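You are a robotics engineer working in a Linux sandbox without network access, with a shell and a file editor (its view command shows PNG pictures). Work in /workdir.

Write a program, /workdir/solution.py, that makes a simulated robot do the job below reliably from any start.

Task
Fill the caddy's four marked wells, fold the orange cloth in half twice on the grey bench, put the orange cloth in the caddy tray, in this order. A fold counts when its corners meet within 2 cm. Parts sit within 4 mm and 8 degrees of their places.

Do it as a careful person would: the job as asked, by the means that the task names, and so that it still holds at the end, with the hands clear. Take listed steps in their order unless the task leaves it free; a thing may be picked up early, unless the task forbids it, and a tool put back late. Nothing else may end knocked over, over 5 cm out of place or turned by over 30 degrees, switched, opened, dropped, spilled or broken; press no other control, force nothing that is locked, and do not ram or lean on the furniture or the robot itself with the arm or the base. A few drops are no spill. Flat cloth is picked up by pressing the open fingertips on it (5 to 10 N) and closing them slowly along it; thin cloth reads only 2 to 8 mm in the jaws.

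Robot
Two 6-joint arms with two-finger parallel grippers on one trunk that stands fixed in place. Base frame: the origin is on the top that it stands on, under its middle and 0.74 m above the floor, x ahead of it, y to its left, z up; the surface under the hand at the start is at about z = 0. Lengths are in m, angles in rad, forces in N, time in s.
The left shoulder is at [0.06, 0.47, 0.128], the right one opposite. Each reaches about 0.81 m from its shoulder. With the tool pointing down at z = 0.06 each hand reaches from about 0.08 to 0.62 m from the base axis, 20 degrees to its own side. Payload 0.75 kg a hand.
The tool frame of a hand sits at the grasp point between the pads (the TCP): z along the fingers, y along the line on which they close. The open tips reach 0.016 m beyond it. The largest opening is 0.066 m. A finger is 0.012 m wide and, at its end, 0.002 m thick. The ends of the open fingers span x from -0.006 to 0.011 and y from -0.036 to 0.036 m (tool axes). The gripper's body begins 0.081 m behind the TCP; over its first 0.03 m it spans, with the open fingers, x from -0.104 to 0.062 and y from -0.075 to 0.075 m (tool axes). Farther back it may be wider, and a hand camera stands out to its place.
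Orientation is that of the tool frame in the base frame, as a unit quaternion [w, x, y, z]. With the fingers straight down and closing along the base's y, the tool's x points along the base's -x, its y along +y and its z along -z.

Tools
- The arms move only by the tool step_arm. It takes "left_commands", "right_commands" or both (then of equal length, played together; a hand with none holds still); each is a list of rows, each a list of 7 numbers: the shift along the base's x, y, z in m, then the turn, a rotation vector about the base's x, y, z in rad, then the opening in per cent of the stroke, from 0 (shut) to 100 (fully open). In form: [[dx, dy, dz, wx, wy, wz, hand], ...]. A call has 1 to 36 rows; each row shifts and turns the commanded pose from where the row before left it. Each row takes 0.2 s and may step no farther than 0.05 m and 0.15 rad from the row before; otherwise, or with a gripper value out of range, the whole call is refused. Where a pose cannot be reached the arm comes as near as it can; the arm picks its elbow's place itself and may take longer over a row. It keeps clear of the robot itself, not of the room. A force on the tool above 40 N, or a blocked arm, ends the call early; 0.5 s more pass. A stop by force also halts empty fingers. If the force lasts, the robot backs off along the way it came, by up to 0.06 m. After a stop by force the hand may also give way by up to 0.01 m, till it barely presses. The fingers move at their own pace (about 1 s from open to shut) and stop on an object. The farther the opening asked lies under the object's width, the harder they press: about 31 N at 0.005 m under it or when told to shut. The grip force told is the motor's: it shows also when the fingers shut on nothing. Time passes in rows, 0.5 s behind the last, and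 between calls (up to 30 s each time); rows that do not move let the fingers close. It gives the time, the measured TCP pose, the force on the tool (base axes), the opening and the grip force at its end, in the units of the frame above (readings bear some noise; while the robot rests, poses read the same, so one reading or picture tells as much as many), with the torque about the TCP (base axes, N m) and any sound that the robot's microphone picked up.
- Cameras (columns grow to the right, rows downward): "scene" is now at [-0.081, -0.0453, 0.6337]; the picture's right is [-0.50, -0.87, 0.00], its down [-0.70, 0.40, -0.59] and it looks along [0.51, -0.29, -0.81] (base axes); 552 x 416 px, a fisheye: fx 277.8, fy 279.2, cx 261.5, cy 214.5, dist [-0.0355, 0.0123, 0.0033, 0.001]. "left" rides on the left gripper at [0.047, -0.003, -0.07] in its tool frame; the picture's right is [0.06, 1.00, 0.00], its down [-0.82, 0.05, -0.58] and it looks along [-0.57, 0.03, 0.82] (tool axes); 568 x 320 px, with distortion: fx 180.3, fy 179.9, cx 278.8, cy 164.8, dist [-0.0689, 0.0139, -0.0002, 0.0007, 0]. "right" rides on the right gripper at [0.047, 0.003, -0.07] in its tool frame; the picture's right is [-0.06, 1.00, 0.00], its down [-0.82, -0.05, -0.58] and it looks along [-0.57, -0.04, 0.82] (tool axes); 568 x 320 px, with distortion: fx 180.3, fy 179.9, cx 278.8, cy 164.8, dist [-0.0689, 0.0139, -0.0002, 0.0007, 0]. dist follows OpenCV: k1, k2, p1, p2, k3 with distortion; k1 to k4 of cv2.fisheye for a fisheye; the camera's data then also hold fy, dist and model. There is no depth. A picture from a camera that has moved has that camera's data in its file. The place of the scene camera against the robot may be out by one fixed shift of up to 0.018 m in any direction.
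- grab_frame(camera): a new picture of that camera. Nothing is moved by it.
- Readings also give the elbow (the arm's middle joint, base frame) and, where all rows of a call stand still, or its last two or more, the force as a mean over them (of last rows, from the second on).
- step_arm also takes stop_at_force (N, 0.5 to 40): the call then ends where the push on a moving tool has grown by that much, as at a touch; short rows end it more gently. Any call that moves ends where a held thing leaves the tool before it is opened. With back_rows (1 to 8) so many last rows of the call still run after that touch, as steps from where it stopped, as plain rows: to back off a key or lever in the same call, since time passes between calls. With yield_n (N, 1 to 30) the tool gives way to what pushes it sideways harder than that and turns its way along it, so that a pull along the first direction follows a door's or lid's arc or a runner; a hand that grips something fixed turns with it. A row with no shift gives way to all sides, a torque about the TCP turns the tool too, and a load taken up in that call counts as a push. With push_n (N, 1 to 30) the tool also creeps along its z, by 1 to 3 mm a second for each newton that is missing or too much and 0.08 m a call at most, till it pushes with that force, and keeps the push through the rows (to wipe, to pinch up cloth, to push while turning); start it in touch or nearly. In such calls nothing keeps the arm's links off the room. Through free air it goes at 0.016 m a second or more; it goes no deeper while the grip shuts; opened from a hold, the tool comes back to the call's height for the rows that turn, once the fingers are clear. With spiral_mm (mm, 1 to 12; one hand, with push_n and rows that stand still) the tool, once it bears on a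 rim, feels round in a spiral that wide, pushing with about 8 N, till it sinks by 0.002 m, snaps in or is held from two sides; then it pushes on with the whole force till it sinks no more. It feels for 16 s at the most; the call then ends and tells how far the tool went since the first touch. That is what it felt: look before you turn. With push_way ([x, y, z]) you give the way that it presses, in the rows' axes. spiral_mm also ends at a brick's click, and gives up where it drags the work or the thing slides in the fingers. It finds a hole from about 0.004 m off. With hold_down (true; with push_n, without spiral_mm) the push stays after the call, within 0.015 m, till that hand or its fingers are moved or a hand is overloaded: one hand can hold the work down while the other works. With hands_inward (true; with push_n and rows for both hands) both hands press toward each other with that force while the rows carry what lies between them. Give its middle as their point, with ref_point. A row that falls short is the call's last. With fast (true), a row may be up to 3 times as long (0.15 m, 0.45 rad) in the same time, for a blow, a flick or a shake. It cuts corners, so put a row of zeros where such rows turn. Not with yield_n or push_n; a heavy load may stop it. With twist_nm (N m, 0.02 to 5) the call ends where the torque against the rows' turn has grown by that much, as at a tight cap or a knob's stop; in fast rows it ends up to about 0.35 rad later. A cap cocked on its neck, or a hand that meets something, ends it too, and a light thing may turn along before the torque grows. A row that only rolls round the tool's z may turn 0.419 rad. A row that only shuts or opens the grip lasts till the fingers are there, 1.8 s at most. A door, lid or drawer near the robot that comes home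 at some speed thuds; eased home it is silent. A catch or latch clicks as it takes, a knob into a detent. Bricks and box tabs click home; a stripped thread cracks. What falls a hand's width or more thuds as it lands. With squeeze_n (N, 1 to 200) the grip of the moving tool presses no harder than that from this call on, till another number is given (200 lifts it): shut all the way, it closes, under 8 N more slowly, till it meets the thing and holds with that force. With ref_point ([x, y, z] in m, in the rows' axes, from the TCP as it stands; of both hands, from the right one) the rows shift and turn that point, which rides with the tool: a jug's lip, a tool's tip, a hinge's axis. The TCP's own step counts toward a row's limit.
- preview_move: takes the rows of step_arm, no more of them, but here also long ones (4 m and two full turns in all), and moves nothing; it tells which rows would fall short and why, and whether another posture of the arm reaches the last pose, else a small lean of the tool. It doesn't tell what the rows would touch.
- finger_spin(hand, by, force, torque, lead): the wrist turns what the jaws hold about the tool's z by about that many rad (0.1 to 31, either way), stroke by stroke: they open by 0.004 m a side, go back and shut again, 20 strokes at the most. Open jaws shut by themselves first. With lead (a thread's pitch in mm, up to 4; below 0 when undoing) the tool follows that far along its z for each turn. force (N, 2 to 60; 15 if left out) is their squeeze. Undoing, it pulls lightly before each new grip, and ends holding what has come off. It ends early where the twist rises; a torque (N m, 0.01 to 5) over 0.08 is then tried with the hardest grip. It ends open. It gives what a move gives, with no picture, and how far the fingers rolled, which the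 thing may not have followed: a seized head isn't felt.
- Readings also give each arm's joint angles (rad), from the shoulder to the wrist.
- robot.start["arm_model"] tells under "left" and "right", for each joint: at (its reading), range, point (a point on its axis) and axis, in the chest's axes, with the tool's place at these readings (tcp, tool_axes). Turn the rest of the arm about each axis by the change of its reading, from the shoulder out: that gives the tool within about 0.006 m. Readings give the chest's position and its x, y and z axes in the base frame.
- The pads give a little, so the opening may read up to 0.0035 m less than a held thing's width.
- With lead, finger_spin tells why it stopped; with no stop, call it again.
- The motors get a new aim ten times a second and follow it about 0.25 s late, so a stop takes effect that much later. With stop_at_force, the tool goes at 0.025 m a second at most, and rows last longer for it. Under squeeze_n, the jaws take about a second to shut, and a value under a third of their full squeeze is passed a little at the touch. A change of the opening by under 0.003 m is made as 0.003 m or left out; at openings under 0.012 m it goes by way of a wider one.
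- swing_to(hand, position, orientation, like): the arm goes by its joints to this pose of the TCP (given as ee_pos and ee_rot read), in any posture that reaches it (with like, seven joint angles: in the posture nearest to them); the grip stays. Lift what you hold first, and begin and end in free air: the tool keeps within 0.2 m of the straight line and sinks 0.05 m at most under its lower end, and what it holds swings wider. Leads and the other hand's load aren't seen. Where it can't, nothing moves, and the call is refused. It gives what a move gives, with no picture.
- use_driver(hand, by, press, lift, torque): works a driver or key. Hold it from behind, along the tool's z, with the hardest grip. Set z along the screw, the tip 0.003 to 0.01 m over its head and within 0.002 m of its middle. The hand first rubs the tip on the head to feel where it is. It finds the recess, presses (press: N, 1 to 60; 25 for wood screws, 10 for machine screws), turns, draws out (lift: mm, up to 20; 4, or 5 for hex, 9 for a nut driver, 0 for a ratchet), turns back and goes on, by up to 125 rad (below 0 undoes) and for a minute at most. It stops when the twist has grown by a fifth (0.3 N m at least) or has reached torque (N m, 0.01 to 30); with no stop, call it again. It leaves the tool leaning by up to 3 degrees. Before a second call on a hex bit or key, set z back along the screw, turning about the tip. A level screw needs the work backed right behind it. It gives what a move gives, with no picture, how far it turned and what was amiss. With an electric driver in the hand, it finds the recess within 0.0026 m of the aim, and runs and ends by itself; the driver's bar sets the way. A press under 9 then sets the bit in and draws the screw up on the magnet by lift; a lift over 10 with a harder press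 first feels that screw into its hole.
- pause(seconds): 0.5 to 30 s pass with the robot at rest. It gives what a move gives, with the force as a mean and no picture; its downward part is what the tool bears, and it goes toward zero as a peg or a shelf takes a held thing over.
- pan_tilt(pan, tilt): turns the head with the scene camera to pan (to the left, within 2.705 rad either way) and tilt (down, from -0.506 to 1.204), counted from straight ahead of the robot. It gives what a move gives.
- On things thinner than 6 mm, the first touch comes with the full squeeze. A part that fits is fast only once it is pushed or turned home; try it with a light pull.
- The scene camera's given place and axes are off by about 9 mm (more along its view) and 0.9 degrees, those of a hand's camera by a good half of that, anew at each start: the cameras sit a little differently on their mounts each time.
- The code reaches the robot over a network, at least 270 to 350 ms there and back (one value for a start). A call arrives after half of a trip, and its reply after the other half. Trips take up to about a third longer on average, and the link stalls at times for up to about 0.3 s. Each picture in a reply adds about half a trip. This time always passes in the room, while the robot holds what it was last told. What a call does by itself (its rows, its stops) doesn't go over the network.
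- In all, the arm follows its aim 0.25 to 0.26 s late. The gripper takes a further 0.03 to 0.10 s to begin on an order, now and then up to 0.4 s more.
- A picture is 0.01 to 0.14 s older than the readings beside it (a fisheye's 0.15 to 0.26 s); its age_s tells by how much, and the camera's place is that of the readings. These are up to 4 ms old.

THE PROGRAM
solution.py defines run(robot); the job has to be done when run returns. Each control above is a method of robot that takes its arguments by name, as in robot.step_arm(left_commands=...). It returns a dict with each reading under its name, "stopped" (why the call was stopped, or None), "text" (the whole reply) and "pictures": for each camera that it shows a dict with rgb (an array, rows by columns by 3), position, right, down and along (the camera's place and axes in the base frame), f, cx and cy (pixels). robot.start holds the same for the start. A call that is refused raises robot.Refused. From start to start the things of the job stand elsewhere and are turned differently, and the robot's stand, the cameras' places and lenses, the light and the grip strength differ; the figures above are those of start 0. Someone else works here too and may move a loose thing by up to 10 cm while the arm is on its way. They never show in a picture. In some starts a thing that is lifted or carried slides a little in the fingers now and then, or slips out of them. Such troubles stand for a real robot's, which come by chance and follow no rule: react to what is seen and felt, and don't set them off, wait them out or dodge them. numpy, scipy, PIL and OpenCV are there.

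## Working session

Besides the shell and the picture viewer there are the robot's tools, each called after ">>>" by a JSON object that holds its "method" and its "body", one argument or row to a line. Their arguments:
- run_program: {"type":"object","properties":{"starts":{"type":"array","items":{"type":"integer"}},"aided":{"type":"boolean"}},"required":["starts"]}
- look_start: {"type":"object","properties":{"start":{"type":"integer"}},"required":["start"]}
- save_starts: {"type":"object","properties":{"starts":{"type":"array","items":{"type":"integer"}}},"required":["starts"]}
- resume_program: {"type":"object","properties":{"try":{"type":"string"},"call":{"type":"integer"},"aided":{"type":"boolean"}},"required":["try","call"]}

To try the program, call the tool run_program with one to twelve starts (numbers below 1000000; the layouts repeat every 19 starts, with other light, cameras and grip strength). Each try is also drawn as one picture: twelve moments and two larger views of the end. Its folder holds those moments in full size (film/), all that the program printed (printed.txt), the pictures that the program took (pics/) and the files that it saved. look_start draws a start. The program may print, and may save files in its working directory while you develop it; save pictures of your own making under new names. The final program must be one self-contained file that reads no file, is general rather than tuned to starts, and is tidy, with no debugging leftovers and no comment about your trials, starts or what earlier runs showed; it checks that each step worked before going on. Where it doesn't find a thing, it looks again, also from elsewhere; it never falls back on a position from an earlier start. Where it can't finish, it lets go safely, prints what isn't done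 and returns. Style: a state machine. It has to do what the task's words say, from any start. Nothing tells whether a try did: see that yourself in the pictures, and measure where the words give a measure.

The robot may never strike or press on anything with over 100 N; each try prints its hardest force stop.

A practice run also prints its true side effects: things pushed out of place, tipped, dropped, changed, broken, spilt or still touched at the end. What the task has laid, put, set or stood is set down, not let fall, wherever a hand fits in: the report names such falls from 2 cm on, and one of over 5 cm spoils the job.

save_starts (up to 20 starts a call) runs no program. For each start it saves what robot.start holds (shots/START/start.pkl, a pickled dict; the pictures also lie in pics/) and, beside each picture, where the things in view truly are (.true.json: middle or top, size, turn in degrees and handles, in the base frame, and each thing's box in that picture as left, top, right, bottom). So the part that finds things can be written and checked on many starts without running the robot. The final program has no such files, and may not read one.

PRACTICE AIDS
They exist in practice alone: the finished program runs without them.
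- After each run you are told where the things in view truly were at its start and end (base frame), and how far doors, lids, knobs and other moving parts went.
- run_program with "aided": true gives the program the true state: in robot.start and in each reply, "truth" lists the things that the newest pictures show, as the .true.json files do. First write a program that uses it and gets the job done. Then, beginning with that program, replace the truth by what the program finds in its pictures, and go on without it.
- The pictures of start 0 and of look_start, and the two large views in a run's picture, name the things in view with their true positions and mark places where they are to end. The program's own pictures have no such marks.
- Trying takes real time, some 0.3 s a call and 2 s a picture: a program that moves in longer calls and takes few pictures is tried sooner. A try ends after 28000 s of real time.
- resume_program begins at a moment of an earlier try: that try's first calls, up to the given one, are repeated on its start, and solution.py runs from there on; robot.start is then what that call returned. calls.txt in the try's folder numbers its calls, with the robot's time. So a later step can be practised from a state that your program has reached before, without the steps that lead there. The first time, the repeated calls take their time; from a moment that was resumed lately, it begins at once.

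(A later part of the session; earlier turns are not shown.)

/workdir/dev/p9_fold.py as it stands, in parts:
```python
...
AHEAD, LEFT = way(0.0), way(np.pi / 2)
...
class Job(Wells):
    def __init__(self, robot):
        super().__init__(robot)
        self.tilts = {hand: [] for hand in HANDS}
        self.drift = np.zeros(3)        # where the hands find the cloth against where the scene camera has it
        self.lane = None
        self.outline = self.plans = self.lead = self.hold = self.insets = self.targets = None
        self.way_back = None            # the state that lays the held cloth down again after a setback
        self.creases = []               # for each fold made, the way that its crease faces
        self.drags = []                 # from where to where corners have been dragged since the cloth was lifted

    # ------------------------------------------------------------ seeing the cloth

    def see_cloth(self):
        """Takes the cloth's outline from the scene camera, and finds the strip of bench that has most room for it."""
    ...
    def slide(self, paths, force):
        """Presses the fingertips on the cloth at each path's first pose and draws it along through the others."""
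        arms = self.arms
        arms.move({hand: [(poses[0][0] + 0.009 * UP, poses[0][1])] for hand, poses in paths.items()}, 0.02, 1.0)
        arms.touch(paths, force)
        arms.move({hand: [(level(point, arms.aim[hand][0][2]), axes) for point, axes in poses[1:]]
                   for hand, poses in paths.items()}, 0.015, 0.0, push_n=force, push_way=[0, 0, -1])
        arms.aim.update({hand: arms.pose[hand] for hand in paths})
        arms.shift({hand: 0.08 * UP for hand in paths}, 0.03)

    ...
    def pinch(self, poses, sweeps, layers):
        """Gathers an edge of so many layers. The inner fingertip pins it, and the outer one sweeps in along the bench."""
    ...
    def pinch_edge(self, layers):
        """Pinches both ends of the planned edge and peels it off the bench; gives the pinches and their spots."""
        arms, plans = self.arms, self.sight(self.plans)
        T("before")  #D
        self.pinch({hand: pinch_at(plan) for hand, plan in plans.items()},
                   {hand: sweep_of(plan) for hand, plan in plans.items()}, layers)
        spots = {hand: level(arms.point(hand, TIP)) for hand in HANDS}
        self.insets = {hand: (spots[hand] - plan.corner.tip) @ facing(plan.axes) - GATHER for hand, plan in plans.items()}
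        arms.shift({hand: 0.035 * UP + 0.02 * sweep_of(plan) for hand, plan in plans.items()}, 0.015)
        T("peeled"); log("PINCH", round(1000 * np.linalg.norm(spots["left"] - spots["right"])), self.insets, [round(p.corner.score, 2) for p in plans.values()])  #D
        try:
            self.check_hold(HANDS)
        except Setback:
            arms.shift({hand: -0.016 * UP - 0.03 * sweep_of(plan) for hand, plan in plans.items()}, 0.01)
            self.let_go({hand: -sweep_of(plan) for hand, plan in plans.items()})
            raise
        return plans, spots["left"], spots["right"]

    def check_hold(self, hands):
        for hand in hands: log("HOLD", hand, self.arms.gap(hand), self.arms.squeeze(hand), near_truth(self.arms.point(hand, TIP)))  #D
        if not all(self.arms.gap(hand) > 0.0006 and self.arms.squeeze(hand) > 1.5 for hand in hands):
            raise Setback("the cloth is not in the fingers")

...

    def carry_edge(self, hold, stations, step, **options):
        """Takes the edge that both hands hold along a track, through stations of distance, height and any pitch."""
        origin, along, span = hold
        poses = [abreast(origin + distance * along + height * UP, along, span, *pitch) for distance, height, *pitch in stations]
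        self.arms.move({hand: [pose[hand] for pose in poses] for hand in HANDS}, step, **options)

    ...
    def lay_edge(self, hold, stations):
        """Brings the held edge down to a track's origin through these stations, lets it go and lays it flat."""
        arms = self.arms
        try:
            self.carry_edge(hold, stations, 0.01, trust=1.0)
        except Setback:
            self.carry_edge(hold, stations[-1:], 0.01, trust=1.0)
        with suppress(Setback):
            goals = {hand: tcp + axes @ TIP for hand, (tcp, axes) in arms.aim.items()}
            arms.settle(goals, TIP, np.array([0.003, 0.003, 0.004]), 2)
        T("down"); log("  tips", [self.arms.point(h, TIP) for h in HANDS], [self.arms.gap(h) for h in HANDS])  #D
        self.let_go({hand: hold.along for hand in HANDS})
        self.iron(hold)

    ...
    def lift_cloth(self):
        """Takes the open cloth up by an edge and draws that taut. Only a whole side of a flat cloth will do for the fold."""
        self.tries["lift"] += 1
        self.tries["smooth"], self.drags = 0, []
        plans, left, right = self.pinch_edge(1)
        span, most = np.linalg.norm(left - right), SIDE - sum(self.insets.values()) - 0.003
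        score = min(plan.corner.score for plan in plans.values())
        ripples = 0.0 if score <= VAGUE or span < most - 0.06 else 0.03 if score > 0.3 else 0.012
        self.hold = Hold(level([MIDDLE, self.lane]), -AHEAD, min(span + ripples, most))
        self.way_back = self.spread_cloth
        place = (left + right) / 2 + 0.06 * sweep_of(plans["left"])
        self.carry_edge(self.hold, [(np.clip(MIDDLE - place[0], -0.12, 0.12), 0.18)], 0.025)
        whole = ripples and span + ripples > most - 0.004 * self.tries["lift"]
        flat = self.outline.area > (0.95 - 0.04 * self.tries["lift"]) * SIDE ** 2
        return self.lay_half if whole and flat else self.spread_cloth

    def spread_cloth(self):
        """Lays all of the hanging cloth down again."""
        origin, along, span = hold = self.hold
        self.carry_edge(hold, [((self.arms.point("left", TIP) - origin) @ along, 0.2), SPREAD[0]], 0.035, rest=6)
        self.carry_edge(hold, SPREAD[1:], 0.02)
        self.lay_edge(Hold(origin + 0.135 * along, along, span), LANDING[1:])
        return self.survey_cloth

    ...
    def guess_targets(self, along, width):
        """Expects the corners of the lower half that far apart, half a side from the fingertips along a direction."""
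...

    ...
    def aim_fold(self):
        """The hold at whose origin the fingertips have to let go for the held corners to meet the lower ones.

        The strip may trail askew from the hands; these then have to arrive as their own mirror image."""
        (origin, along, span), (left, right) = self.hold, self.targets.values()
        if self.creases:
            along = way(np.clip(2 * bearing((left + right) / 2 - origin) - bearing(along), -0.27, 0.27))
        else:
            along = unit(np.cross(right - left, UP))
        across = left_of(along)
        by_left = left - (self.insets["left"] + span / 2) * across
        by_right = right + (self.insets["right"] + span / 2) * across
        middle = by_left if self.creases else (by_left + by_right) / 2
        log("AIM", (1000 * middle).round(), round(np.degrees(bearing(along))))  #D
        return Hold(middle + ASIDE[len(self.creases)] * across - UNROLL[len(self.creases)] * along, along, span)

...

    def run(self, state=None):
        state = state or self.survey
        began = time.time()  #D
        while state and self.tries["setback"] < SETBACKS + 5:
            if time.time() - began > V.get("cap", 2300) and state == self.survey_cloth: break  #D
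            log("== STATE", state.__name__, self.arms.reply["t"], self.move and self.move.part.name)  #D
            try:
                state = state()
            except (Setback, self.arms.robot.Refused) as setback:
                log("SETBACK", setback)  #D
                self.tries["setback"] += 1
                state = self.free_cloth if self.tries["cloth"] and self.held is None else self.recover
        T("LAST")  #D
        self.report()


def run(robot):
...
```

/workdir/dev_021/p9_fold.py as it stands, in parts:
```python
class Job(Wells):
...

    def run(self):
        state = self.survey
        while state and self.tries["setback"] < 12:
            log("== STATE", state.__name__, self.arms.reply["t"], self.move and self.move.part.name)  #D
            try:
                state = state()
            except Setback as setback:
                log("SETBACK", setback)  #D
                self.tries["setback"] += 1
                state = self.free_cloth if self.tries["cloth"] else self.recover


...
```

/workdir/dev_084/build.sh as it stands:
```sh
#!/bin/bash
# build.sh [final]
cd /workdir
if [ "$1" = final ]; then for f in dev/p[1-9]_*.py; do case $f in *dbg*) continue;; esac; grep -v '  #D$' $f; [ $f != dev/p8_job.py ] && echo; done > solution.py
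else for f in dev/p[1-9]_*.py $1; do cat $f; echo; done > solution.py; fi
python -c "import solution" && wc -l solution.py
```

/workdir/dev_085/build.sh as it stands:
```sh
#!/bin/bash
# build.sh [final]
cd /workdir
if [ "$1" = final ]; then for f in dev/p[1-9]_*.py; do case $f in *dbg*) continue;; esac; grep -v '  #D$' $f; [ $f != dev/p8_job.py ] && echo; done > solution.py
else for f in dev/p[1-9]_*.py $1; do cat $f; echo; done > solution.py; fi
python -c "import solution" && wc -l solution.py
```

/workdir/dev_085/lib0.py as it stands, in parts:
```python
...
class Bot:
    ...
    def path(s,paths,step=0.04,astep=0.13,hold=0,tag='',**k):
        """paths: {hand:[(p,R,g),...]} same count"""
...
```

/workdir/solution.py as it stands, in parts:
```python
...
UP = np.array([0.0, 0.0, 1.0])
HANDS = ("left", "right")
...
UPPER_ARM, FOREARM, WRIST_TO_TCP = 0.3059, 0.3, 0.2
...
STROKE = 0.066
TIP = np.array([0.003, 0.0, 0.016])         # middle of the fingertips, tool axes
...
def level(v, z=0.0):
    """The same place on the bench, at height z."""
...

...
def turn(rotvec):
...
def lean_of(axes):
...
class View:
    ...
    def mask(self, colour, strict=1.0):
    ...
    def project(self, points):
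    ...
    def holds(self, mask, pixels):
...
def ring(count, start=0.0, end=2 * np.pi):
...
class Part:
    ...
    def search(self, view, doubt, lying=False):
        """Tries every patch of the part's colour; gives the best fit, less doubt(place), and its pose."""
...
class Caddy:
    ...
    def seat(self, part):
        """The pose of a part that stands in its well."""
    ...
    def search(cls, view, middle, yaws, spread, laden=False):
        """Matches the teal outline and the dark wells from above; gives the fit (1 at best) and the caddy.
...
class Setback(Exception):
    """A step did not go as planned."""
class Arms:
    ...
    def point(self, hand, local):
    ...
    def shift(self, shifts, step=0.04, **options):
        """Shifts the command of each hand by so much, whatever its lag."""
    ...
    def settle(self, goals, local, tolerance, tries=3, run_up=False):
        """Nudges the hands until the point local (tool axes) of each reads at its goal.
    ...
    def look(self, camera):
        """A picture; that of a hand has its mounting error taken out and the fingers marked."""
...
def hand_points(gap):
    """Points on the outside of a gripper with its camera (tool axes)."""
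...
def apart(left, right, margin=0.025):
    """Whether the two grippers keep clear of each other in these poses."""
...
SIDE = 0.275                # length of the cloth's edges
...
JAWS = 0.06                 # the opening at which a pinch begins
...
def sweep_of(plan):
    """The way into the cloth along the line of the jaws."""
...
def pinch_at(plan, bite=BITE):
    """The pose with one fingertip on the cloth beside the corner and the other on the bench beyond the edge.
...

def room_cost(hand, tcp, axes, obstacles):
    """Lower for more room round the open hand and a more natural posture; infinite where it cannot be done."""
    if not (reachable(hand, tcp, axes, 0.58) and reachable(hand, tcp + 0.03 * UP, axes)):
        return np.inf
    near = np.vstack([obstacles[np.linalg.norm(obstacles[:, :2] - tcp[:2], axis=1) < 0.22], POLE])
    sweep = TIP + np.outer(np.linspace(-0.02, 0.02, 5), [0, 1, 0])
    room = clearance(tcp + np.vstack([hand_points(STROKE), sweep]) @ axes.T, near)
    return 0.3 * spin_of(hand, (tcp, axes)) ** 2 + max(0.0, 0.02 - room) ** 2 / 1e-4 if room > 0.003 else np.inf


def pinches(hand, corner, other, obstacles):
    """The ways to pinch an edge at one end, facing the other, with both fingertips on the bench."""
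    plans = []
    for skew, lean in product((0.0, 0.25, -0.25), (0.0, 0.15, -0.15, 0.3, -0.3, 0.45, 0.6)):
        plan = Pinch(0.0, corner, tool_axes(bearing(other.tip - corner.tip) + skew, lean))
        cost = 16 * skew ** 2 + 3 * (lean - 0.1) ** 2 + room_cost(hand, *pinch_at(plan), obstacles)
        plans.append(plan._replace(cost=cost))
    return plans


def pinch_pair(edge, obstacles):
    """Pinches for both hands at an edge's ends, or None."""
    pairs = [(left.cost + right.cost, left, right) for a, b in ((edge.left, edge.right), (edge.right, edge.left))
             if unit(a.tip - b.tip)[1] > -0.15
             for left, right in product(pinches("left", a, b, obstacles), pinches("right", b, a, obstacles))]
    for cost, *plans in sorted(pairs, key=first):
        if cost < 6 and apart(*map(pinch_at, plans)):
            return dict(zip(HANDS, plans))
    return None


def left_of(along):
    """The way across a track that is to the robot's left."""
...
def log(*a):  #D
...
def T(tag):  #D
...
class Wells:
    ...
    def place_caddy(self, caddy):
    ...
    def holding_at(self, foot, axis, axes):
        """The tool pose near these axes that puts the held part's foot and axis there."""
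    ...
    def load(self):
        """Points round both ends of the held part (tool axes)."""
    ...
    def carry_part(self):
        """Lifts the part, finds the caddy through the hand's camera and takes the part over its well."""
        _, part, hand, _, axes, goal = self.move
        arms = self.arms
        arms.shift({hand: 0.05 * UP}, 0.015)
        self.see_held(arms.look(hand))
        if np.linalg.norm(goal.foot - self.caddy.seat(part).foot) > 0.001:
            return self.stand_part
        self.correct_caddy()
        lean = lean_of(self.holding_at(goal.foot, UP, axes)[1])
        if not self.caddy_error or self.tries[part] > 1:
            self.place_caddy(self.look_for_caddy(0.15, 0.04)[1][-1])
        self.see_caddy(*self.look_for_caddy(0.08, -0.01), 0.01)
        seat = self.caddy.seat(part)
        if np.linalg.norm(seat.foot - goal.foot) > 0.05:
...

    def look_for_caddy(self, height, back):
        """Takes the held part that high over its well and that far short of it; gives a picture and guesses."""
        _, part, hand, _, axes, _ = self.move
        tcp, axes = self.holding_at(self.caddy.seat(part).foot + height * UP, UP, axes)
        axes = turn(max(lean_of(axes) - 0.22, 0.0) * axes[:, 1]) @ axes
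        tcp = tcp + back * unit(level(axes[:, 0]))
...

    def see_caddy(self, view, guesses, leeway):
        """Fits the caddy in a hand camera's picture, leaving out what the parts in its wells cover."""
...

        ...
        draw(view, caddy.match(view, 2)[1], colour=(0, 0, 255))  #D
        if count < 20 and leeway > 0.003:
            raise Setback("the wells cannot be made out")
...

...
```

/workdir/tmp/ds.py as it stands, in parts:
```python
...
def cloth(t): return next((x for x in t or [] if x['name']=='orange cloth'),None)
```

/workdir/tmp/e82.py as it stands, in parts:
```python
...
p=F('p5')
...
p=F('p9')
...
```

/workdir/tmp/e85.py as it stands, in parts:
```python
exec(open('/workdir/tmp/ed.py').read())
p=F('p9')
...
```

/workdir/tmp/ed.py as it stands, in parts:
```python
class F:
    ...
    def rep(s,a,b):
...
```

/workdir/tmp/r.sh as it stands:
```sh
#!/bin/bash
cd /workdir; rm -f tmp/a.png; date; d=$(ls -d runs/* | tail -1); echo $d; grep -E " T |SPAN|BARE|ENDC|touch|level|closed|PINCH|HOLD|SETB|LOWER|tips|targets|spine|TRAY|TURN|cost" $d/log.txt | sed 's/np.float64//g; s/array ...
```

```bash
cd /workdir; grep -E "^#(20[7-9]|21[0-2]) " runs/085_start68/log.txt | grep -v TRUTH | sed -E 's/np.float64//g' | cut -c1-260; grep -E "^#(24[2-5]) " runs/085_start71/log.txt | grep -v TRUTH | sed -E 's/np.float64//g' | cut -c1-260;  grep -E "^#(21[3-6]) " runs/084_start48/log.txt | grep -v TRUTH | sed -E 's/np.float64//g' | cut -c1-200; cat > tmp/g34.py <<'E'
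import re,glob,sys,pickle,numpy as np
sys.path.insert(0,'/workdir')
from solution import *
R=[]
for pre in sys.argv[1:]:
  for f in sorted(glob.glob(f'/workdir/runs/{pre}_start*/')):
    L=open(f+'log.txt').read().split('\n'); D={}
    with open(f+'data.pkl','rb') as fh:
      while True:
        try: d=pickle.load(fh); D[d['n']]=d['r']
        except Exception: break
    st=None
    for i,l in enumerate(L):
      m=re.search(r'== STATE (\w+)',l)
      if m: st=m[1]
      if st in('lift_cloth','lift_strip') and 'T before' in l:
        n=int(l.split()[0][1:])-2; r=D[n]; P=[]
        for h in HANDS:
          w,x,y,z=r[h+'_ee_rot']; P.append((np.array(r[h+'_ee_pos']),Rotation.from_quat([x,y,z,w]).as_matrix()))
        a,b=(t+hand_points(STROKE)@ax.T for t,ax in P)
        lag=[[float(v) for v in re.search(r'lag \[(.*?)\]',x)[1].split()] for x in L[i-12:i] if x.startswith('#%d    move'%n)]
        wr=[t-WRIST_TO_TCP*ax[:,2] for t,ax in P]
        R.append((round(1000*np.linalg.norm(wr[0]-wr[1])),round(1000*np.linalg.norm(a[:,None]-b,axis=2).min()),round(1000*np.linalg.norm(P[0][0]-P[1][0])),st,f.split('/')[3],n,[round(np.degrees(lean_of(p[1]))) for p in P],[round(np.linalg.norm(x[:2])) for x in lag]))
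for r in sorted(R)[:32]: print(*r)
E
python tmp/g34.py 083 084 085
```

```text
#207    move left [0.15   0.06   0.0118] lag [5.3 2.9 7.7] [-1.6 -1.7  0.6] F [-0.3, 8.7, 7.5] 0.0043 0.1
#208    move left [0.1553 0.0629 0.0995] lag [ -5.9   2.8 -16.2] [ 2.2  0.6 -0.6] F [0.1, -1.2, -5.6] 0.0047 0.0
#208 == STATE survey_cloth 386.5 air duster
#209    move left [0.22 0.5  0.25] lag [-3.7 -5.1  3.1] [-0.8 -0.1 -0.2] F [-3.4, -1.6, -5.9] 0.0047 0.1
#211 overview caddy 0.6418982252622077
#211 lane 0.12 0.20161344858817876 [-0.0199 -0.0034  0.    ]
#211 AREA 0.46 0 [(3, 189), (30, 303), (20, 189), (2, 303)] [(5.9, 112)]
#211 T survey 0.44 0.031 [140  77   1] [194   4   2] [240 -26   9] [372 175   1] meet [55]
#211 == STATE judge_open 391.9 air duster
#211 PAIR -1.4 230 -25 [((0.4), -115, 9), ((1.5), 65, 17)]
#211 == STATE lift_cloth 391.9 air duster
#212    move left [0.3809 0.1357 0.1168] lag [35.  50.5 -4.4] [2.  1.  5.3] F [-5.3, 30.9, -3.2] 0.066 0.0
#212    move right [ 0.3138 -0.0079  0.1144] lag [ 32.  -24.7   5.4] [-1.4 -1.4 -9.1] F [-6.5, -24.9, 3.1] 0.066 0.0
#212 t: 397.5
#212 SETBACK the arm fell short of its aim
#212 == STATE free_cloth 397.5 air duster
#242    grip left 0.0032 0.1 [0.2318 0.2662 0.0189] [2.3, -1.2, 3.3]
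#242    grip right 0.0032 0.1 [0.448  0.1054 0.0205] [-2.2, -2.4, 7.5]
#243    grip left 0.0036 0.4 [0.233  0.2652 0.0181] [-0.9, -0.2, 11.7]
#243    grip right 0.0032 0.0 [0.4482 0.1057 0.0204] [-2.0, -2.9, 10.6]
#244    move left [0.2068 0.2883 0.0101] lag [ 4.1 -2.8  8. ] [-1. -1.  0.] F [6.5, -5.8, 7.6] 0.0028 0.0
#244    move right [0.4733 0.0845 0.0124] lag [-20.9  19.3   8.5] [ 2.  -0.5  2.2] F [4.0, 13.4, 9.2] 0.0036 1.2
#245    move left [0.2109 0.2855 0.0981] lag [-6.1  7.2 -9.3] [1.6 1.2 0. ] F [0.8, -0.9, -5.5] 0.0032 0.0
#245    move right [0.4524 0.1038 0.1009] lag [ 19.  -25.5 -39.9] [-3.7  2.1 -2. ] F [2.6, 2.2, -5.7] 0.0032 0.0
#245 t: 475.1
#245 SETBACK the arm fell short of its aim
#245 == STATE free_cloth 475.1 air duster
#214 overview caddy 0.5683158974414197
#214 lane 0.155 0.17274816879915816 [-0.0076 -0.0013  0.    ]
#214 AREA 0.74 0 [(17, 290), (5, 257), (3, 290), (17, 257)] []
#214 T survey 0.68 0.028 [191 230   1] [304  57   1] [456  -5   5] [400 182   1] meet []
#214 == STATE judge_open 392.7 spray bottle
#214 PAIR -1.0 205 -163 [((0.2), -73, 9), ((0.2), 107, 17)]
#214 == STATE lift_cloth 392.7 spray bottle
#215    move left [0.2123 0.1949 0.1154] lag [ 4.5 13.1  5.2] [ 0.8 -0.5  0.8] F [-4.3, 8.4, -2.4] 0.066 0.0
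#215    move right [0.2609 0.0341 0.1176] lag [ 2.9 -4.4  2.2] [ 0.4  0.4 -0.8] F [-5.0, -14.4, -1.0] 0.0657 0.2
174 26 169 lift_cloth 085_start61 219 [9, 8] [5, 3]
177 45 200 lift_cloth 084_start47 216 [9, 17] [3, 4]
186 53 214 lift_cloth 083_start8 268 [9, 17] [2, 2]
189 48 215 lift_cloth 084_start49 298 [17, 9] [3, 4]
189 60 217 lift_cloth 085_start57 241 [9, 18] [2, 3]
196 42 169 lift_cloth 084_start48 218 [9, 18] [8, 22]
197 58 222 lift_cloth 084_start47 248 [17, 9] [4, 2]
199 59 222 lift_cloth 085_start64 240 [17, 9] [6, 4]
207 34 207 lift_cloth 085_start59 195 [9, 9] [2, 5]
210 31 209 lift_cloth 083_start2 184 [8, 9] [4, 2]
214 36 214 lift_cloth 085_start72 143 [8, 9] [2, 3]
219 32 217 lift_cloth 083_start18 165 [8, 9] [3, 3]
230 30 144 lift_cloth 084_start56 162 [0, 26] [10, 4]
232 41 176 lift_cloth 085_start69 207 [9, 26] [3, 2]
234 29 175 lift_cloth 085_start62 227 [1, 18] [4, 1]
234 46 233 lift_cloth 084_start54 248 [9, 9] [2, 4]
236 46 235 lift_cloth 084_start50 256 [9, 9] [2, 2]
237 20 205 lift_cloth 085_start73 209 [9, 1] [6, 2]
241 23 182 lift_cloth 084_start56 324 [17, 1] [5, 7]
242 29 182 lift_cloth 085_start68 249 [0, 18] [3, 1]
242 35 157 lift_cloth 083_start5 211 [0, 26] [4, 1]
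244 75 218 lift_cloth 083_start18 232 [27, 18] [4, 2]
245 26 215 lift_cloth 084_start45 205 [8, 0] [6, 1]
250 28 165 lift_cloth 085_start59 172 [0, 25] [20, 17]
250 30 216 lift_cloth 084_start48 305 [9, 1] [5, 1]
252 32 221 lift_cloth 083_start0 146 [0, 9] [5, 1]
255 29 168 lift_cloth 084_start50 183 [0, 25] [11, 22]
258 86 228 lift_cloth 085_start72 177 [17, 26] [3, 4]
261 20 198 lift_cloth 084_start54 226 [8, 10] [2, 5]
264 26 203 lift_cloth 084_start45 239 [9, 8] [6, 4]
265 25 202 lift_cloth 083_start18 338 [9, 9] [1, 4]
265 27 203 lift_cloth 085_start73 280 [9, 9] [5, 2]
```

```bash
cd /workdir; cat > tmp/g35.py <<'E'
import re,glob,sys,pickle,numpy as np
sys.path.insert(0,'/workdir')
from solution import *
R=[]
def body(top):
    p=hand_points(STROKE); b=p[p[:,2]==-0.085]
    return np.vstack([p]+[b+[0,0,z] for z in np.arange(-0.02,-top-0.001,-0.02)])
for pre in sys.argv[1:]:
  for f in sorted(glob.glob(f'/workdir/runs/{pre}_start*/')):
    L=open(f+'log.txt').read().split('\n'); D={}
    with open(f+'data.pkl','rb') as fh:
      while True:
        try: d=pickle.load(fh); D[d['n']]=d['r']
        except Exception: break
    st=None;k=0
    for i,l in enumerate(L):
      m=re.search(r'== STATE (\w+)',l)
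      if m: st=m[1];k=0
      if st in('lift_cloth','lift_strip') and 'move left' in l and 'move right' in L[i+1] and k<3:
        k+=1
        n=int(l.split()[0][1:]); r=D[n]; P=[]; lags=[]
        for h,x in zip(HANDS,L[i:i+2]):
          w,xx,y,z=r[h+'_ee_rot']; lag=np.array([float(v) for v in re.search(r'lag \[(.*?)\]',x)[1].split()])/1000
          rot=np.radians([float(v) for v in re.search(r'lag \[.*?\] \[(.*?)\]',x)[1].split()])
          P.append((np.array(r[h+'_ee_pos'])-lag,turn(-rot)@Rotation.from_quat([xx,y,z,w]).as_matrix())); lags.append(round(1000*np.linalg.norm(lag[:2])))
        ds=[]
        for top in (0,0.04,0.08):
          a,b=(t+body(top)@ax.T for t,ax in P); ds.append(round(1000*np.linalg.norm(a[:,None]-b,axis=2).min()))
        R.append((ds[::-1],st,f.split('/')[3],n,k,[round(np.degrees(np.arcsin(p[1][2,0]))) for p in P],lags,round(1000*np.linalg.norm(P[0][0]-P[1][0]))))
R.sort()
for r in R[:45]: print(*r)
print(len(R),[r for r in R[45:] if max(r[6])>12])
E
python tmp/g35.py 083 084 085
```

```text
[2, 5, 39] lift_cloth 084_start48 215 1 [9, -17] [14, 5] 168
[4, 6, 32] lift_cloth 083_start5 214 3 [0, -26] [4, 1] 155
[4, 17, 55] lift_cloth 085_start69 210 3 [9, -26] [1, 1] 187
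[5, 5, 5] lift_strip 085_start61 324 2 [-36, -36] [4, 2] 67
[5, 5, 28] lift_cloth 085_start59 172 2 [0, -26] [20, 17] 141
[5, 6, 28] lift_cloth 084_start50 186 3 [0, -26] [3, 5] 141
[5, 17, 51] lift_cloth 085_start69 207 2 [9, -26] [3, 2] 179
[6, 6, 24] lift_cloth 085_start59 175 3 [0, -26] [27, 16] 134
[6, 6, 25] lift_cloth 085_start61 222 3 [-9, 9] [4, 3] 165
[6, 6, 25] lift_cloth 085_start68 212 1 [-9, 8] [61, 40] 159
[6, 6, 26] lift_cloth 085_start61 219 2 [-9, 9] [5, 3] 166
[7, 7, 19] lift_cloth 084_start56 255 2 [9, -9] [13, 27] 145
[7, 7, 27] lift_cloth 085_start62 230 3 [0, -17] [2, 1] 172
[7, 7, 33] lift_cloth 085_start59 192 1 [9, -9] [2, 2] 211
[7, 7, 33] lift_cloth 085_start72 146 3 [9, -9] [4, 1] 214
[7, 7, 47] lift_cloth 083_start8 265 1 [-9, 17] [4, 5] 207
[7, 8, 23] lift_cloth 084_start56 162 2 [0, -26] [10, 4] 131
[7, 9, 26] lift_cloth 085_start61 216 1 [-9, 7] [2, 2] 180
[8, 8, 32] lift_cloth 085_start59 198 3 [9, -9] [2, 0] 208
[8, 8, 33] lift_cloth 083_start2 184 2 [9, -9] [4, 2] 209
[8, 8, 34] lift_cloth 084_start50 253 1 [9, -9] [3, 2] 216
[8, 8, 34] lift_cloth 085_start72 140 1 [9, -9] [2, 3] 216
[8, 9, 29] lift_cloth 084_start50 183 2 [0, -26] [11, 22] 144
[8, 9, 48] lift_cloth 084_start49 295 1 [17, -9] [3, 3] 210
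[8, 9, 48] lift_cloth 085_start57 238 1 [-9, 17] [2, 3] 210
[8, 11, 49] lift_cloth 084_start49 298 2 [17, -9] [3, 4] 214
[9, 9, 9] lift_strip 085_start61 327 3 [-36, -36] [5, 3] 71
[9, 9, 11] lift_cloth 084_start56 233 2 [9, -9] [9, 36] 139
[9, 9, 26] lift_cloth 084_start56 230 1 [9, -9] [3, 27] 155
[9, 9, 27] lift_cloth 084_start56 324 2 [-17, 0] [5, 7] 171
[9, 9, 34] lift_cloth 083_start18 162 1 [9, -9] [2, 3] 217
[9, 9, 45] lift_cloth 084_start47 216 2 [-9, 17] [3, 4] 200
[9, 10, 48] lift_cloth 084_start47 245 1 [17, -9] [4, 3] 211
[9, 11, 25] lift_cloth 084_start56 165 3 [0, -26] [2, 5] 132
[9, 13, 53] lift_cloth 084_start47 251 3 [17, -9] [5, 1] 223
[9, 15, 51] lift_cloth 083_start8 271 3 [-9, 17] [1, 4] 218
[10, 10, 10] lift_strip 084_start50 327 2 [-36, -36] [5, 2] 73
[10, 10, 10] lift_strip 084_start50 336 2 [-36, -36] [4, 2] 73
[10, 10, 10] lift_strip 084_start50 381 2 [-36, -36] [5, 2] 72
[10, 10, 12] lift_cloth 084_start56 211 2 [-9, 9] [36, 20] 139
[10, 10, 26] lift_cloth 084_start56 252 1 [9, -9] [22, 17] 153
[10, 10, 28] lift_cloth 084_start48 218 2 [9, -17] [8, 22] 150
[10, 10, 29] lift_cloth 085_start62 227 2 [0, -17] [4, 1] 177
[10, 10, 34] lift_cloth 083_start2 187 3 [9, -9] [2, 3] 216
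[10, 10, 34] lift_cloth 085_start72 143 2 [9, -9] [2, 3] 214
455 [([11, 11, 25], 'lift_cloth', '084_start56', 208, 1, [-9, 9], [32, 14], 152), ([134, 134, 134], 'lift_cloth', '084_start56', 274, 1, [-9, -34], [4, 13], 260)]
```

```bash
cd /workdir; sed -i 's/return np.vstack(\[p\]+\[b+\[0,0,z\] for z in np.arange(-0.02,-top-0.001,-0.02)\])/b=b[(b[:,0]>-top)\&(abs(b[:,1])<0.06)]; return np.vstack([p]+[b+[0,0,z] for z in np.arange(-0.02,-0.11,-0.02)])/; s/for top in (0,0.04,0.08)/for top in (0.02,0.04,0.06)/; s/ds\[::-1\]/ds[1:2]+ds/' tmp/g35.py; python tmp/g35.py 083 084 085 | grep -v lift_strip
```

```text
[7, 19, 7, 7] lift_cloth 084_start56 255 2 [9, -9] [13, 27] 145
[9, 11, 9, 9] lift_cloth 084_start56 233 2 [9, -9] [9, 36] 139
[10, 12, 10, 10] lift_cloth 084_start56 211 2 [-9, 9] [36, 20] 139
[14, 25, 14, 11] lift_cloth 084_start56 208 1 [-9, 9] [32, 14] 152
[15, 26, 15, 10] lift_cloth 084_start56 252 1 [9, -9] [22, 17] 153
[16, 25, 16, 6] lift_cloth 085_start61 222 3 [-9, 9] [4, 3] 165
[17, 26, 17, 6] lift_cloth 085_start61 219 2 [-9, 9] [5, 3] 166
[17, 26, 17, 9] lift_cloth 084_start56 230 1 [9, -9] [3, 27] 155
[18, 18, 18, 18] lift_cloth 085_start73 212 3 [-9, 0] [1, 4] 200
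[20, 20, 20, 20] lift_cloth 085_start73 283 3 [-9, -9] [0, 2] 200
[21, 21, 21, 21] lift_cloth 084_start45 242 3 [-9, -9] [2, 4] 201
[21, 21, 21, 21] lift_cloth 085_start73 209 2 [-9, 0] [6, 2] 202
[21, 21, 21, 21] lift_cloth 085_start73 245 2 [-9, -17] [3, 3] 178
455 [([21, 25, 21, 7], 'lift_cloth', '085_start68', 212, 1, [-9, 8], [61, 40], 159), ([24, 24, 24, 21], 'lift_cloth', '085_start59', 175, 3, [0, -26], [27, 16], 134), ([26, 28, 26, 10], 'lift_cloth', '084_start48', 218, 2, [9, -17], [8, 22], 150), ([28, 28, 28, 28], 'lift_cloth', '085_start59', 172, 2, [0, -26], [20, 17], 141), ([29, 29, 29, 29], 'lift_cloth', '084_start50', 183, 2, [0, -26], [11, 22], 144), ([39, 39, 39, 19], 'lift_cloth', '084_start48', 215, 1, [9, -17], [14, 5], 168), ([134, 134, 134, 134], 'lift_cloth', '084_start56', 274, 1, [-9, -34], [4, 13], 260)]
```

```bash
cd /workdir/tmp; python g14.py 083 084 085 2>/dev/null | grep -E "^--|ironed" | python -c "
import sys,re,numpy as np
for l in sys.stdin:
    if l.startswith('--'): s=l.split()[1]; continue
    c=np.array([[float(v) for v in g.split()] for g in re.findall(r'\(([^)]*)\)',l)[:4]])
    print(s,'top-low',(c[:2].mean(0)-c[2:].mean(0)).round(),'top pair',c[0]-c[1],'low pair',c[3]-c[2])
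"
```

```text
(no output)
```

```bash
cd /workdir/tmp; for p in 083 084 085; do python g14.py $p 2>/dev/null; done | grep -E "^--|ironed" | python -c "
import sys,re,numpy as np
for l in sys.stdin:
    if l.startswith('--'): s=l.split()[1]; continue
    c=np.array([[float(v) for v in g.split()] for g in re.findall(r'\(([^)]*)\)',l)[:4]])
    print(s,'top-low',(c[:2].mean(0)-c[2:].mean(0)).round(),'top pair',c[0]-c[1],'low pair',c[3]-c[2])
"
```

```text
0 top-low [ 4.  0. 15.] top pair [-13.   9.  -4.] low pair [ 6. -3.  0.]
1 top-low [-4.  7.  7.] top pair [-7.  7. -5.] low pair [ 4. -3. -7.]
2 top-low [-18.   7.  12.] top pair [-27. -13.  22.] low pair [-3.  3. -1.]
4 top-low [ 4.  7. 10.] top pair [-10.   7.  -8.] low pair [-1. 23.  1.]
5 top-low [-11. -18.  14.] top pair [-20.   8.  21.] low pair [ 16. -15.  -2.]
6 top-low [10.  2.  6.] top pair [-11.   3.  -2.] low pair [ 6. -2. -3.]
8 top-low [-7.  4.  2.] top pair [-20.  10.   5.] low pair [-2. 11. -1.]
11 top-low [ 2. -6. 16.] top pair [-11. -29.  17.] low pair [26. -1.  4.]
12 top-low [-14.  -2.  14.] top pair [-32.  -8.   9.] low pair [-7.  8.  0.]
15 top-low [ 7. -2.  0.] top pair [-28.  10.   3.] low pair [-2. 15. -2.]
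16 top-low [-62. -70.  10.] top pair [  3. -76.   9.] low pair [-8. -5. -1.]
18 top-low [-8. 36.  4.] top pair [ 1. -9.  8.] low pair [-12.  11.   0.]
40 top-low [-12.  17.  12.] top pair [-11.   1.  26.] low pair [-5. 19. -3.]
41 top-low [-56. -32.  12.] top pair [-89. -29.  12.] low pair [13. -4. -1.]
45 top-low [15. 24.  2.] top pair [-24.  -3.   5.] low pair [20. 34.  0.]
47 top-low [ 6. 16.  8.] top pair [-15.   8.  -2.] low pair [  6. -20.  -1.]
48 top-low [-42.  -6.  10.] top pair [ 15.  47. -18.] low pair [ 7.  2. -1.]
49 top-low [ 0. 16. 17.] top pair [-19. -12.  11.] low pair [18. 21. -1.]
51 top-low [ 8. -4. 10.] top pair [-10.   1.  -1.] low pair [-2. -2. -6.]
52 top-low [-8.  0.  4.] top pair [ 1. -5.  8.] low pair [-11.  28.   3.]
54 top-low [-2. 10.  4.] top pair [ -8. -25.   5.] low pair [-13.  32.  -7.]
55 top-low [-9.  0. 10.] top pair [-19. -10.  11.] low pair [ 3.  0. -2.]
56 top-low [-3. 18.  7.] top pair [-10.  14. -16.] low pair [ 4. 25. -2.]
57 top-low [-0. -4. 14.] top pair [ -7. -15. -12.] low pair [-12.  -2.   0.]
59 top-low [-28. -56.   8.] top pair [-111.  -69.   -1.] low pair [ 4. -7.  1.]
61 top-low [ 6. 33.  2.] top pair [-31.  70.   1.] low pair [-29.  28.  -4.]
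62 top-low [-12.  -4.  12.] top pair [-10.  -6.   1.] low pair [ 2. -6. -7.]
64 top-low [-10.  23.   1.] top pair [-15.   3.   0.] low pair [-6. 15. -2.]
66 top-low [ 4. -7.  6.] top pair [-22.  -7.   3.] low pair [21. -9.  0.]
68 top-low [-14.  14.   8.] top pair [-10.  -3.   7.] low pair [ 3. -4.  0.]
71 top-low [-3. -2.  5.] top pair [-10.   0.   6.] low pair [2. 7. 0.]
72 top-low [-4.  8.  6.] top pair [  4. -11.   1.] low pair [  9. -23.   2.]
```

```bash
cd /workdir; grep -E "^(UNROLL|ASIDE)" dev_08[2-5]/p9_fold.py | cut -c1-70; cat tmp/ed.py; sed -n 60,232p dev/p1_base.py
```

```text
dev_082/p9_fold.py:UNROLL = 0.023                              # how f
dev_082/p9_fold.py:ASIDE = (-0.004, 0.003)                     # how f
dev_083/p9_fold.py:UNROLL = 0.023                              # how f
dev_083/p9_fold.py:ASIDE = (-0.004, 0.003)                     # how f
dev_084/p9_fold.py:UNROLL = 0.023                              # how f
dev_084/p9_fold.py:ASIDE = (-0.001, 0.003)                     # how f
dev_085/p9_fold.py:UNROLL = (0.017, 0.023)                     # how f
dev_085/p9_fold.py:ASIDE = (-0.001, 0.003)                     # how f
class F:
    def __init__(s,n): s.f='/workdir/dev/'+[x for x in __import__('os').listdir('/workdir/dev') if x.startswith(n) and x.endswith('.py')][0]; s.s=open(s.f).read()
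    def rep(s,a,b):
        assert s.s.count(a)==1,(a,s.s.count(a)); s.s=s.s.replace(a,b); open(s.f,'w').write(s.s); return s
    def between(s,a,b,new):
        assert s.s.count(a)==1,(a,s.s.count(a)); i=s.s.index(a); j=s.s.index(b,i+1) if b else len(s.s); s.s=s.s[:i]+new+s.s[j:]; open(s.f,'w').write(s.s); return s
    toward = yaw if toward is None else toward
    return turn(lean * way(toward - np.pi / 2)) @ turn(yaw * UP) @ np.diag([-1.0, 1.0, -1.0])


def lean_of(axes):
    return np.arccos(min(-axes[2, 2], 1.0))


def other_hand(hand):
    return HANDS[1 - HANDS.index(hand)]


def outward(hand, point):
    return bearing(point - SHOULDER[hand])


def reachable(hand, point, axes, span=0.585):
    """Whether the arm holds this pose elbow-up, clear of its joint limits and of a straight wrist."""
    wrist = point - WRIST_TO_TCP * axes[:, 2] - SHOULDER[hand]
    reach = np.linalg.norm(wrist)
    past_pole = np.clip(-SHOULDER[hand][:2] @ wrist[:2] / (wrist[:2] @ wrist[:2]), 0, 1) * wrist + SHOULDER[hand]
    if not 0.17 < reach < span or np.linalg.norm(past_pole[:2]) < 0.11:
        return False
    slope = np.arctan2(np.hypot(wrist[0], wrist[1]), wrist[2])
    fore = slope + np.arccos((FOREARM ** 2 + reach ** 2 - UPPER_ARM ** 2) / (2 * FOREARM * reach))
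    m = (turn(bearing(wrist) * UP) @ turn([0, fore, 0])).T @ axes
    roll, pitch, spin = np.arctan2(m[1, 2], m[0, 2]), lean_of(-m), np.arctan2(m[2, 1], -m[2, 0])
    return abs(bearing(wrist)) < 2.2 and abs(roll) < 1.5 and 0.25 < pitch < 2.1 and abs(spin) < 2.85


def within_reach(hand, point, axes, span=0.592):
    """The pose, with the fingers leant outward as far as the arm needs to get to the point."""
    out = point - SHOULDER[hand]
    for _ in range(30):
        if np.linalg.norm(out - WRIST_TO_TCP * axes[:, 2]) > span:
            axes = turn(0.04 * np.cross(axes[:, 2], unit(out))) @ axes
    return point, axes


# ---------------------------------------------------------------- pictures

# hue range in degrees, least saturation, range of brightness (the bench has 1)
COLOURS = {
    "teal": (178, 201, 0.25, 0.0, 1.2),
    "blue": (203, 222, 0.30, 0.3, 1.6),
    "green": (115, 155, 0.30, 0.25, 1.4),
    "red": (-10, 13, 0.35, 0.3, 1.5),
    "brown": (12, 40, 0.22, 0.15, 0.66),
    "orange": (16, 38, 0.30, 0.15, 2.0),
}


class View:
    """One picture with its camera model; the colours are balanced so that the bench is white."""

    def __init__(self, shot):
        self.origin = np.array(shot["position"], float)
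        self.axes = np.array([shot["right"], shot["down"], shot["along"]], float)
        self.focal = np.array([shot["f"], shot["fy"]])
        self.centre = np.array([shot["cx"], shot["cy"]])
        self.dist = np.array(shot["dist"], float)
        self.fisheye = shot["model"] == "fisheye"
        rgb = np.asarray(shot["rgb"], np.float32)
        self.height, self.width = rgb.shape[:2]
        some = rgb[::3, ::3].reshape(-1, 3)
        top = some.max(1)
        grey = some[(top > 90) & (top < 250) & (some.min(1) > 0.68 * top)]
        self.rgb = rgb / (np.median(grey, 0) if len(grey) > 50 else np.float32(170))
        self.hue, self.sat, self.val = cv2.split(
            cv2.cvtColor(cv2.GaussianBlur(self.rgb, (0, 0), 0.8), cv2.COLOR_RGB2HSV))
        self.free = np.ones((self.height, self.width), bool)        # pixels that nothing known covers

    def mask(self, colour, strict=1.0):
        if colour == "white":
            return (self.sat < 0.2) & (self.val > 0.55)
        if colour == "black":
            return (self.sat < 0.3) & (self.val < 0.5)
        low, high, sat, dark, bright = COLOURS[colour]
        tinted = ((self.hue - low) % 360 < high - low) & (self.sat > strict * sat)
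        return tinted & (self.val > dark) & (self.val < bright)

    def project(self, points):
        local = (np.asarray(points) - self.origin) @ self.axes.T
        xy = local[..., :2] / np.maximum(local[..., 2:], 1e-3)
        r2 = (xy ** 2).sum(-1, keepdims=True)
        k = self.dist
        if self.fisheye:
            r = np.sqrt(r2) + 1e-9
            t = np.arctan(r)
            xy = xy * t * np.polyval([*k[::-1], 1.0], t * t) / r
        else:
            r2 = np.minimum(r2, 6.0)
            skew = 2 * xy * (xy @ k[[3, 2]])[..., None] + r2 * k[[3, 2]]
            xy = xy * (1 + r2 * (k[0] + r2 * (k[1] + r2 * k[4]))) + skew
        return xy * self.focal + self.centre

    def rays(self, pixels):
        pixels = np.asarray(pixels, float).reshape(-1, 1, 2)
        matrix = np.diag([*self.focal, 1.0])
        matrix[:2, 2] = self.centre
        undo = cv2.fisheye.undistortPoints if self.fisheye else cv2.undistortPoints
        xy = undo(pixels, matrix, self.dist).reshape(-1, 2)
        return unit(np.c_[xy, np.ones(len(xy))] @ self.axes)

    def on_plane(self, pixels, z=0.0):
        rays = self.rays(pixels)
        return self.origin + rays * ((z - self.origin[2]) / np.minimum(rays[:, 2:], -0.05))

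    def inside(self, pixels, margin=2):
        return ((pixels >= margin) & (pixels < np.array([self.width, self.height]) - 1 - margin)).all(-1)

    def sample(self, image, pixels):
        """Values of an image at a two-dimensional array of pixel positions; 0 beyond the picture."""
        pixels = np.asarray(pixels, np.float32)
        return cv2.remap(image.astype(np.float32), pixels[..., 0], pixels[..., 1], cv2.INTER_LINEAR)

    def holds(self, mask, pixels):
        return self.sample(mask, pixels[None])[0] > 0.5

    def snap(self, signal, pixels, normals, reach):
        """Moves each pixel along its normal to where the signal falls most steeply; also gives that fall."""
        steps = np.arange(-reach - 1.0, reach + 1.25, 0.5)
        along = normals[:, ::-1] * [1, -1]
        lines = pixels[:, None] + steps[:, None] * normals[:, None]
        profile = sum(self.sample(signal, lines + side * along[:, None]) for side in (-1, 0, 1)) / 3
        fall = profile[:, :-3] - profile[:, 3:]
        fall = np.linalg.norm(fall, axis=-1) if fall.ndim == 3 else fall
        middle = steps[:-3] + 0.75
        best = (fall * (1 - 0.4 * (middle / reach) ** 2))[:, 1:-1].argmax(1) + 1
        before, peak, after = (fall[np.arange(len(best)), best + i] for i in (-1, 0, 1))
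        shift = np.clip(0.5 * (after - before) / np.maximum(2 * peak - before - after, 1e-6), -1, 1)
        return pixels + (middle[best] + 0.5 * shift)[:, None] * normals, peak

    def normals(self, points, tangents, away):
        """Picture normals of edges through points, on the side to which away points."""
        pixels = self.project(points)
        normals = unit(self.project(points + 1e-3 * tangents) - pixels)[:, ::-1] * [1, -1]
        side = ((self.project(points + 1e-3 * away) - pixels) * normals).sum(1, keepdims=True)
        return pixels, normals * np.where(side < 0, -1, 1)


class Plan:
    """A square grid over a level plane, onto which pictures are laid out as seen from above."""

    def __init__(self, middle, half, cell, z=0.0):
        self.cell, self.size = cell, 2 * int(half / cell) + 1
        self.corner = np.array(middle[:2]) - cell * (self.size // 2)
        grid = np.stack(np.meshgrid(*[np.arange(self.size)] * 2), -1)
        self.points = np.dstack([self.place(grid), np.full(grid.shape[:2], z)])

    def place(self, cells):
        return self.corner + np.asarray(cells) * self.cell

    def cells(self, points):
        return (np.asarray(points)[..., :2] - self.corner) / self.cell

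    def lay(self, view, image):
        return view.sample(image, view.project(self.points))

    def fill(self, polygon):
        image = np.zeros((self.size, self.size), np.uint8)
        return cv2.fillPoly(image, [np.int32(np.round(16 * self.cells(polygon)))], 1, shift=4)


def hull(points):
    return cv2.convexHull(np.float32(points)[:, :2].copy())[:, 0].astype(float)


def ring(count, start=0.0, end=2 * np.pi):
    angles = start + (np.arange(count) + 0.5) * (end - start) / count
    return np.c_[np.cos(angles), np.sin(angles), np.zeros(count)]
```

```bash
cd /workdir; cat > tmp/e86.py <<'E'
exec(open('/workdir/tmp/ed.py').read())
p=F('p5')
p.rep('''def room_cost(hand, tcp, axes, obstacles):
    """Lower for more room round the open hand and a more natural posture; infinite where it cannot be done."""''',
'''def room_cost(hand, tcp, axes, obstacles, least=0.003):
    """Lower for more room round the open hand and a more natural posture; infinite where it cannot be done."""''')
p.rep("if room > 0.003 else np.inf","if room > least else np.inf")
p.rep("room_cost(hand, *pinch_at(plan), obstacles)","room_cost(hand, *pinch_at(plan), obstacles, 0.012)")
p.rep('''        if cost < 6 and apart(*map(pinch_at, plans)):
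            return dict(zip(HANDS, plans))
''','''        if cost > 6:
            break
        left, right = map(pinch_at, plans)
        bodies = left[0] - right[0] - np.outer((0.1, 0.2), left[1][:, 2] - right[1][:, 2])
        if np.linalg.norm(bodies, axis=1).min() > 0.2 and apart(left, right):
            return dict(zip(HANDS, plans))
''')
p.rep('''"""Pinches for both hands at an edge's ends, or None."""''','''"""Pinches for both hands at an edge's ends that keep their bodies apart, also on the way down; or None."""''')

p=F('p8')
p.rep('''        if not self.caddy_error or self.tries[part] > 1:
            self.place_caddy(self.look_for_caddy(0.15, 0.04)[1][-1])
        self.see_caddy(*self.look_for_caddy(0.08, -0.01), 0.01)
''','''        expected = self.caddy
        if not self.caddy_error or self.tries[part] > 1:
            self.place_caddy(self.look_for_caddy(0.15, 0.04)[1][-1])
        view, guesses = self.look_for_caddy(0.08, -0.01)
        try:
            self.see_caddy(view, guesses, 0.01)
        except Setback:
            self.place_caddy(expected)
            self.see_caddy(*self.look_for_caddy(0.09, 0.0, 0.055), 0.01)
''')
p.rep('''    def look_for_caddy(self, height, back):
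        """Takes the held part that high over its well and that far short of it; gives a picture and guesses."""
        _, part, hand, _, axes, _ = self.move
        tcp, axes = self.holding_at(self.caddy.seat(part).foot + height * UP, UP, axes)
''','''    def look_for_caddy(self, height, back, aside=0.0):
        """Takes the held part that high over its well and that far short of it; gives a picture and guesses.

        From aside, over the tray, the part does not hide the row of wells."""
        _, part, hand, _, axes, _ = self.move
        place = self.caddy.seat(part).foot + height * UP - aside * self.caddy.axes[:, 1]
        tcp, axes = self.holding_at(place, UP, axes)
''')
p.rep("if count < 20 and leeway > 0.003:","if count < 8 + 1200 * leeway and leeway > 0.003:")

p=F('p9')
p.rep("UNROLL = (0.017, 0.023) ","UNROLL = (0.018, 0.02)  ")
p.rep("ASIDE = (-0.001, 0.003)","ASIDE = (-0.001, 0.0)  ")
p.rep('''        T("before")  #D
        self.pinch({hand: pinch_at(plan) for hand, plan in plans.items()},
''','''        T("before")  #D
        for hand, plan in plans.items():
            self.check_room(hand, plan)
        self.pinch({hand: pinch_at(plan) for hand, plan in plans.items()},
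''')
p.rep('''    def check_hold(self, hands):
''','''    def check_room(self, hand, plan):
        """Looks whether the caddy is under the fingertip that is to come down beside the cloth."""
        view, (tcp, axes) = self.arms.look(hand), pinch_at(plan)
        spots = view.project(level(tcp + axes @ TIP, 0.01) - JAWS / 2 * sweep_of(plan) + 0.004 * ring(10))
        log("ROOM", hand, view.holds(view.mask("teal") & view.free, spots).mean(), view.holds(view.free, spots).mean())  #D
        if view.holds(view.mask("teal") & view.free, spots).mean() > 0.25:
            raise Setback("the cloth's corner lies against the caddy")

    def check_hold(self, hands):
''')
p.rep('''    def carry_edge(self, hold, stations, step, **options):
''','''    def span(self):
        """How far apart the hands are. A taut edge keeps them nearer than told, and they spring apart on letting go."""
        return np.linalg.norm(level(self.arms.point("left", TIP) - self.arms.point("right", TIP)))

    def carry_edge(self, hold, stations, step, **options):
''')
p.rep('''        arms = self.arms
        try:
            self.carry_edge(hold, stations, 0.01, trust=1.0)
''','''        arms, hold = self.arms, hold._replace(span=self.span())
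        try:
            self.carry_edge(hold, stations, 0.01, trust=1.0)
''')
p.rep('''            goals = {hand: tcp + axes @ TIP for hand, (tcp, axes) in arms.aim.items()}
            arms.settle(goals, TIP, np.array([0.003, 0.003, 0.004]), 2)
''','''            middle = np.mean([tcp + axes @ TIP for tcp, axes in arms.aim.values()], 0)
            half = self.span() / 2 * left_of(hold.along)
            arms.settle({"left": middle + half, "right": middle - half}, TIP, np.array([0.003, 0.003, 0.004]), 2)
''')
p.rep('''        self.check_hold(HANDS)
        self.guess_targets(self.hold.along, SIDE)
''','''        self.check_hold(HANDS)
        excess = (self.hold.span - self.span() - 0.003) * left_of(self.hold.along)
        if excess @ LEFT > 0.001:
            self.arms.shift({"left": -excess, "right": excess})
        self.guess_targets(self.hold.along, SIDE)
''')
p.rep('''        (origin, along, span), (left, right) = self.hold, self.targets.values()
''','''        (origin, along, _), (left, right), span = self.hold, self.targets.values(), self.span()
''')
p.rep('''        self.tries["lift"] += 1
        self.tries["smooth"], self.drags = 0, []
        plans, left, right = self.pinch_edge(1)
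''','''        self.drags = []
        plans, left, right = self.pinch_edge(1)
        self.tries["lift"] += 1
        self.tries["smooth"] = 0
''')
p.rep('''        origin, along, span = hold = self.hold
        self.carry_edge(hold, [((self''','''        origin, along, span = hold = self.hold
        self.carry_edge(hold, [((self''')
p.rep('''    def run(self, state=None):
        state = state or self.survey
''','''    def run(self):
        state = self.survey
''')
E
python tmp/e86.py; grep -n "dragged = " -B4 -A8 dev/p9_fold.py; echo 'V = dict(cap=1700)' > tmp/x_v.py; dev/build.sh tmp/x_v.py; python -m pyflakes solution.py 2>&1 | head
```

```text
299-    def judge_open(self):
300-        """A cloth that shows a whole side is taken up by it. Any other is dragged, or lifted by a part of a side."""
301-        if self.outline.area > 0.88 * SIDE ** 2 and self.tries["smooth"] < 2:
302-            return self.smooth_cloth
303:        dragged = len(self.drags) >= (1 if self.tries["lift"] else 3)
304-        for edge in self.outline.hems() + (self.outline.stretches()[:3] if dragged else []):
305-            self.plans = pinch_pair(edge, self.obstacles())
306-            if self.plans:
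307-                log("PAIR", round(edge.flaw, 1), round(1000 * edge.span), round(np.degrees(bearing(edge.out))), [(round(p.cost, 1), round(np.degrees(bearing(facing(p.axes)))), round(np.degrees(lean_of(p.axes)))) for p in self.plans.values()])  #D
308-                return self.lift_cloth
309-        return self.drag_cloth
310-
311-    def judge_strip(self):
2261 solution.py
python3.13: No module named pyflakes
```

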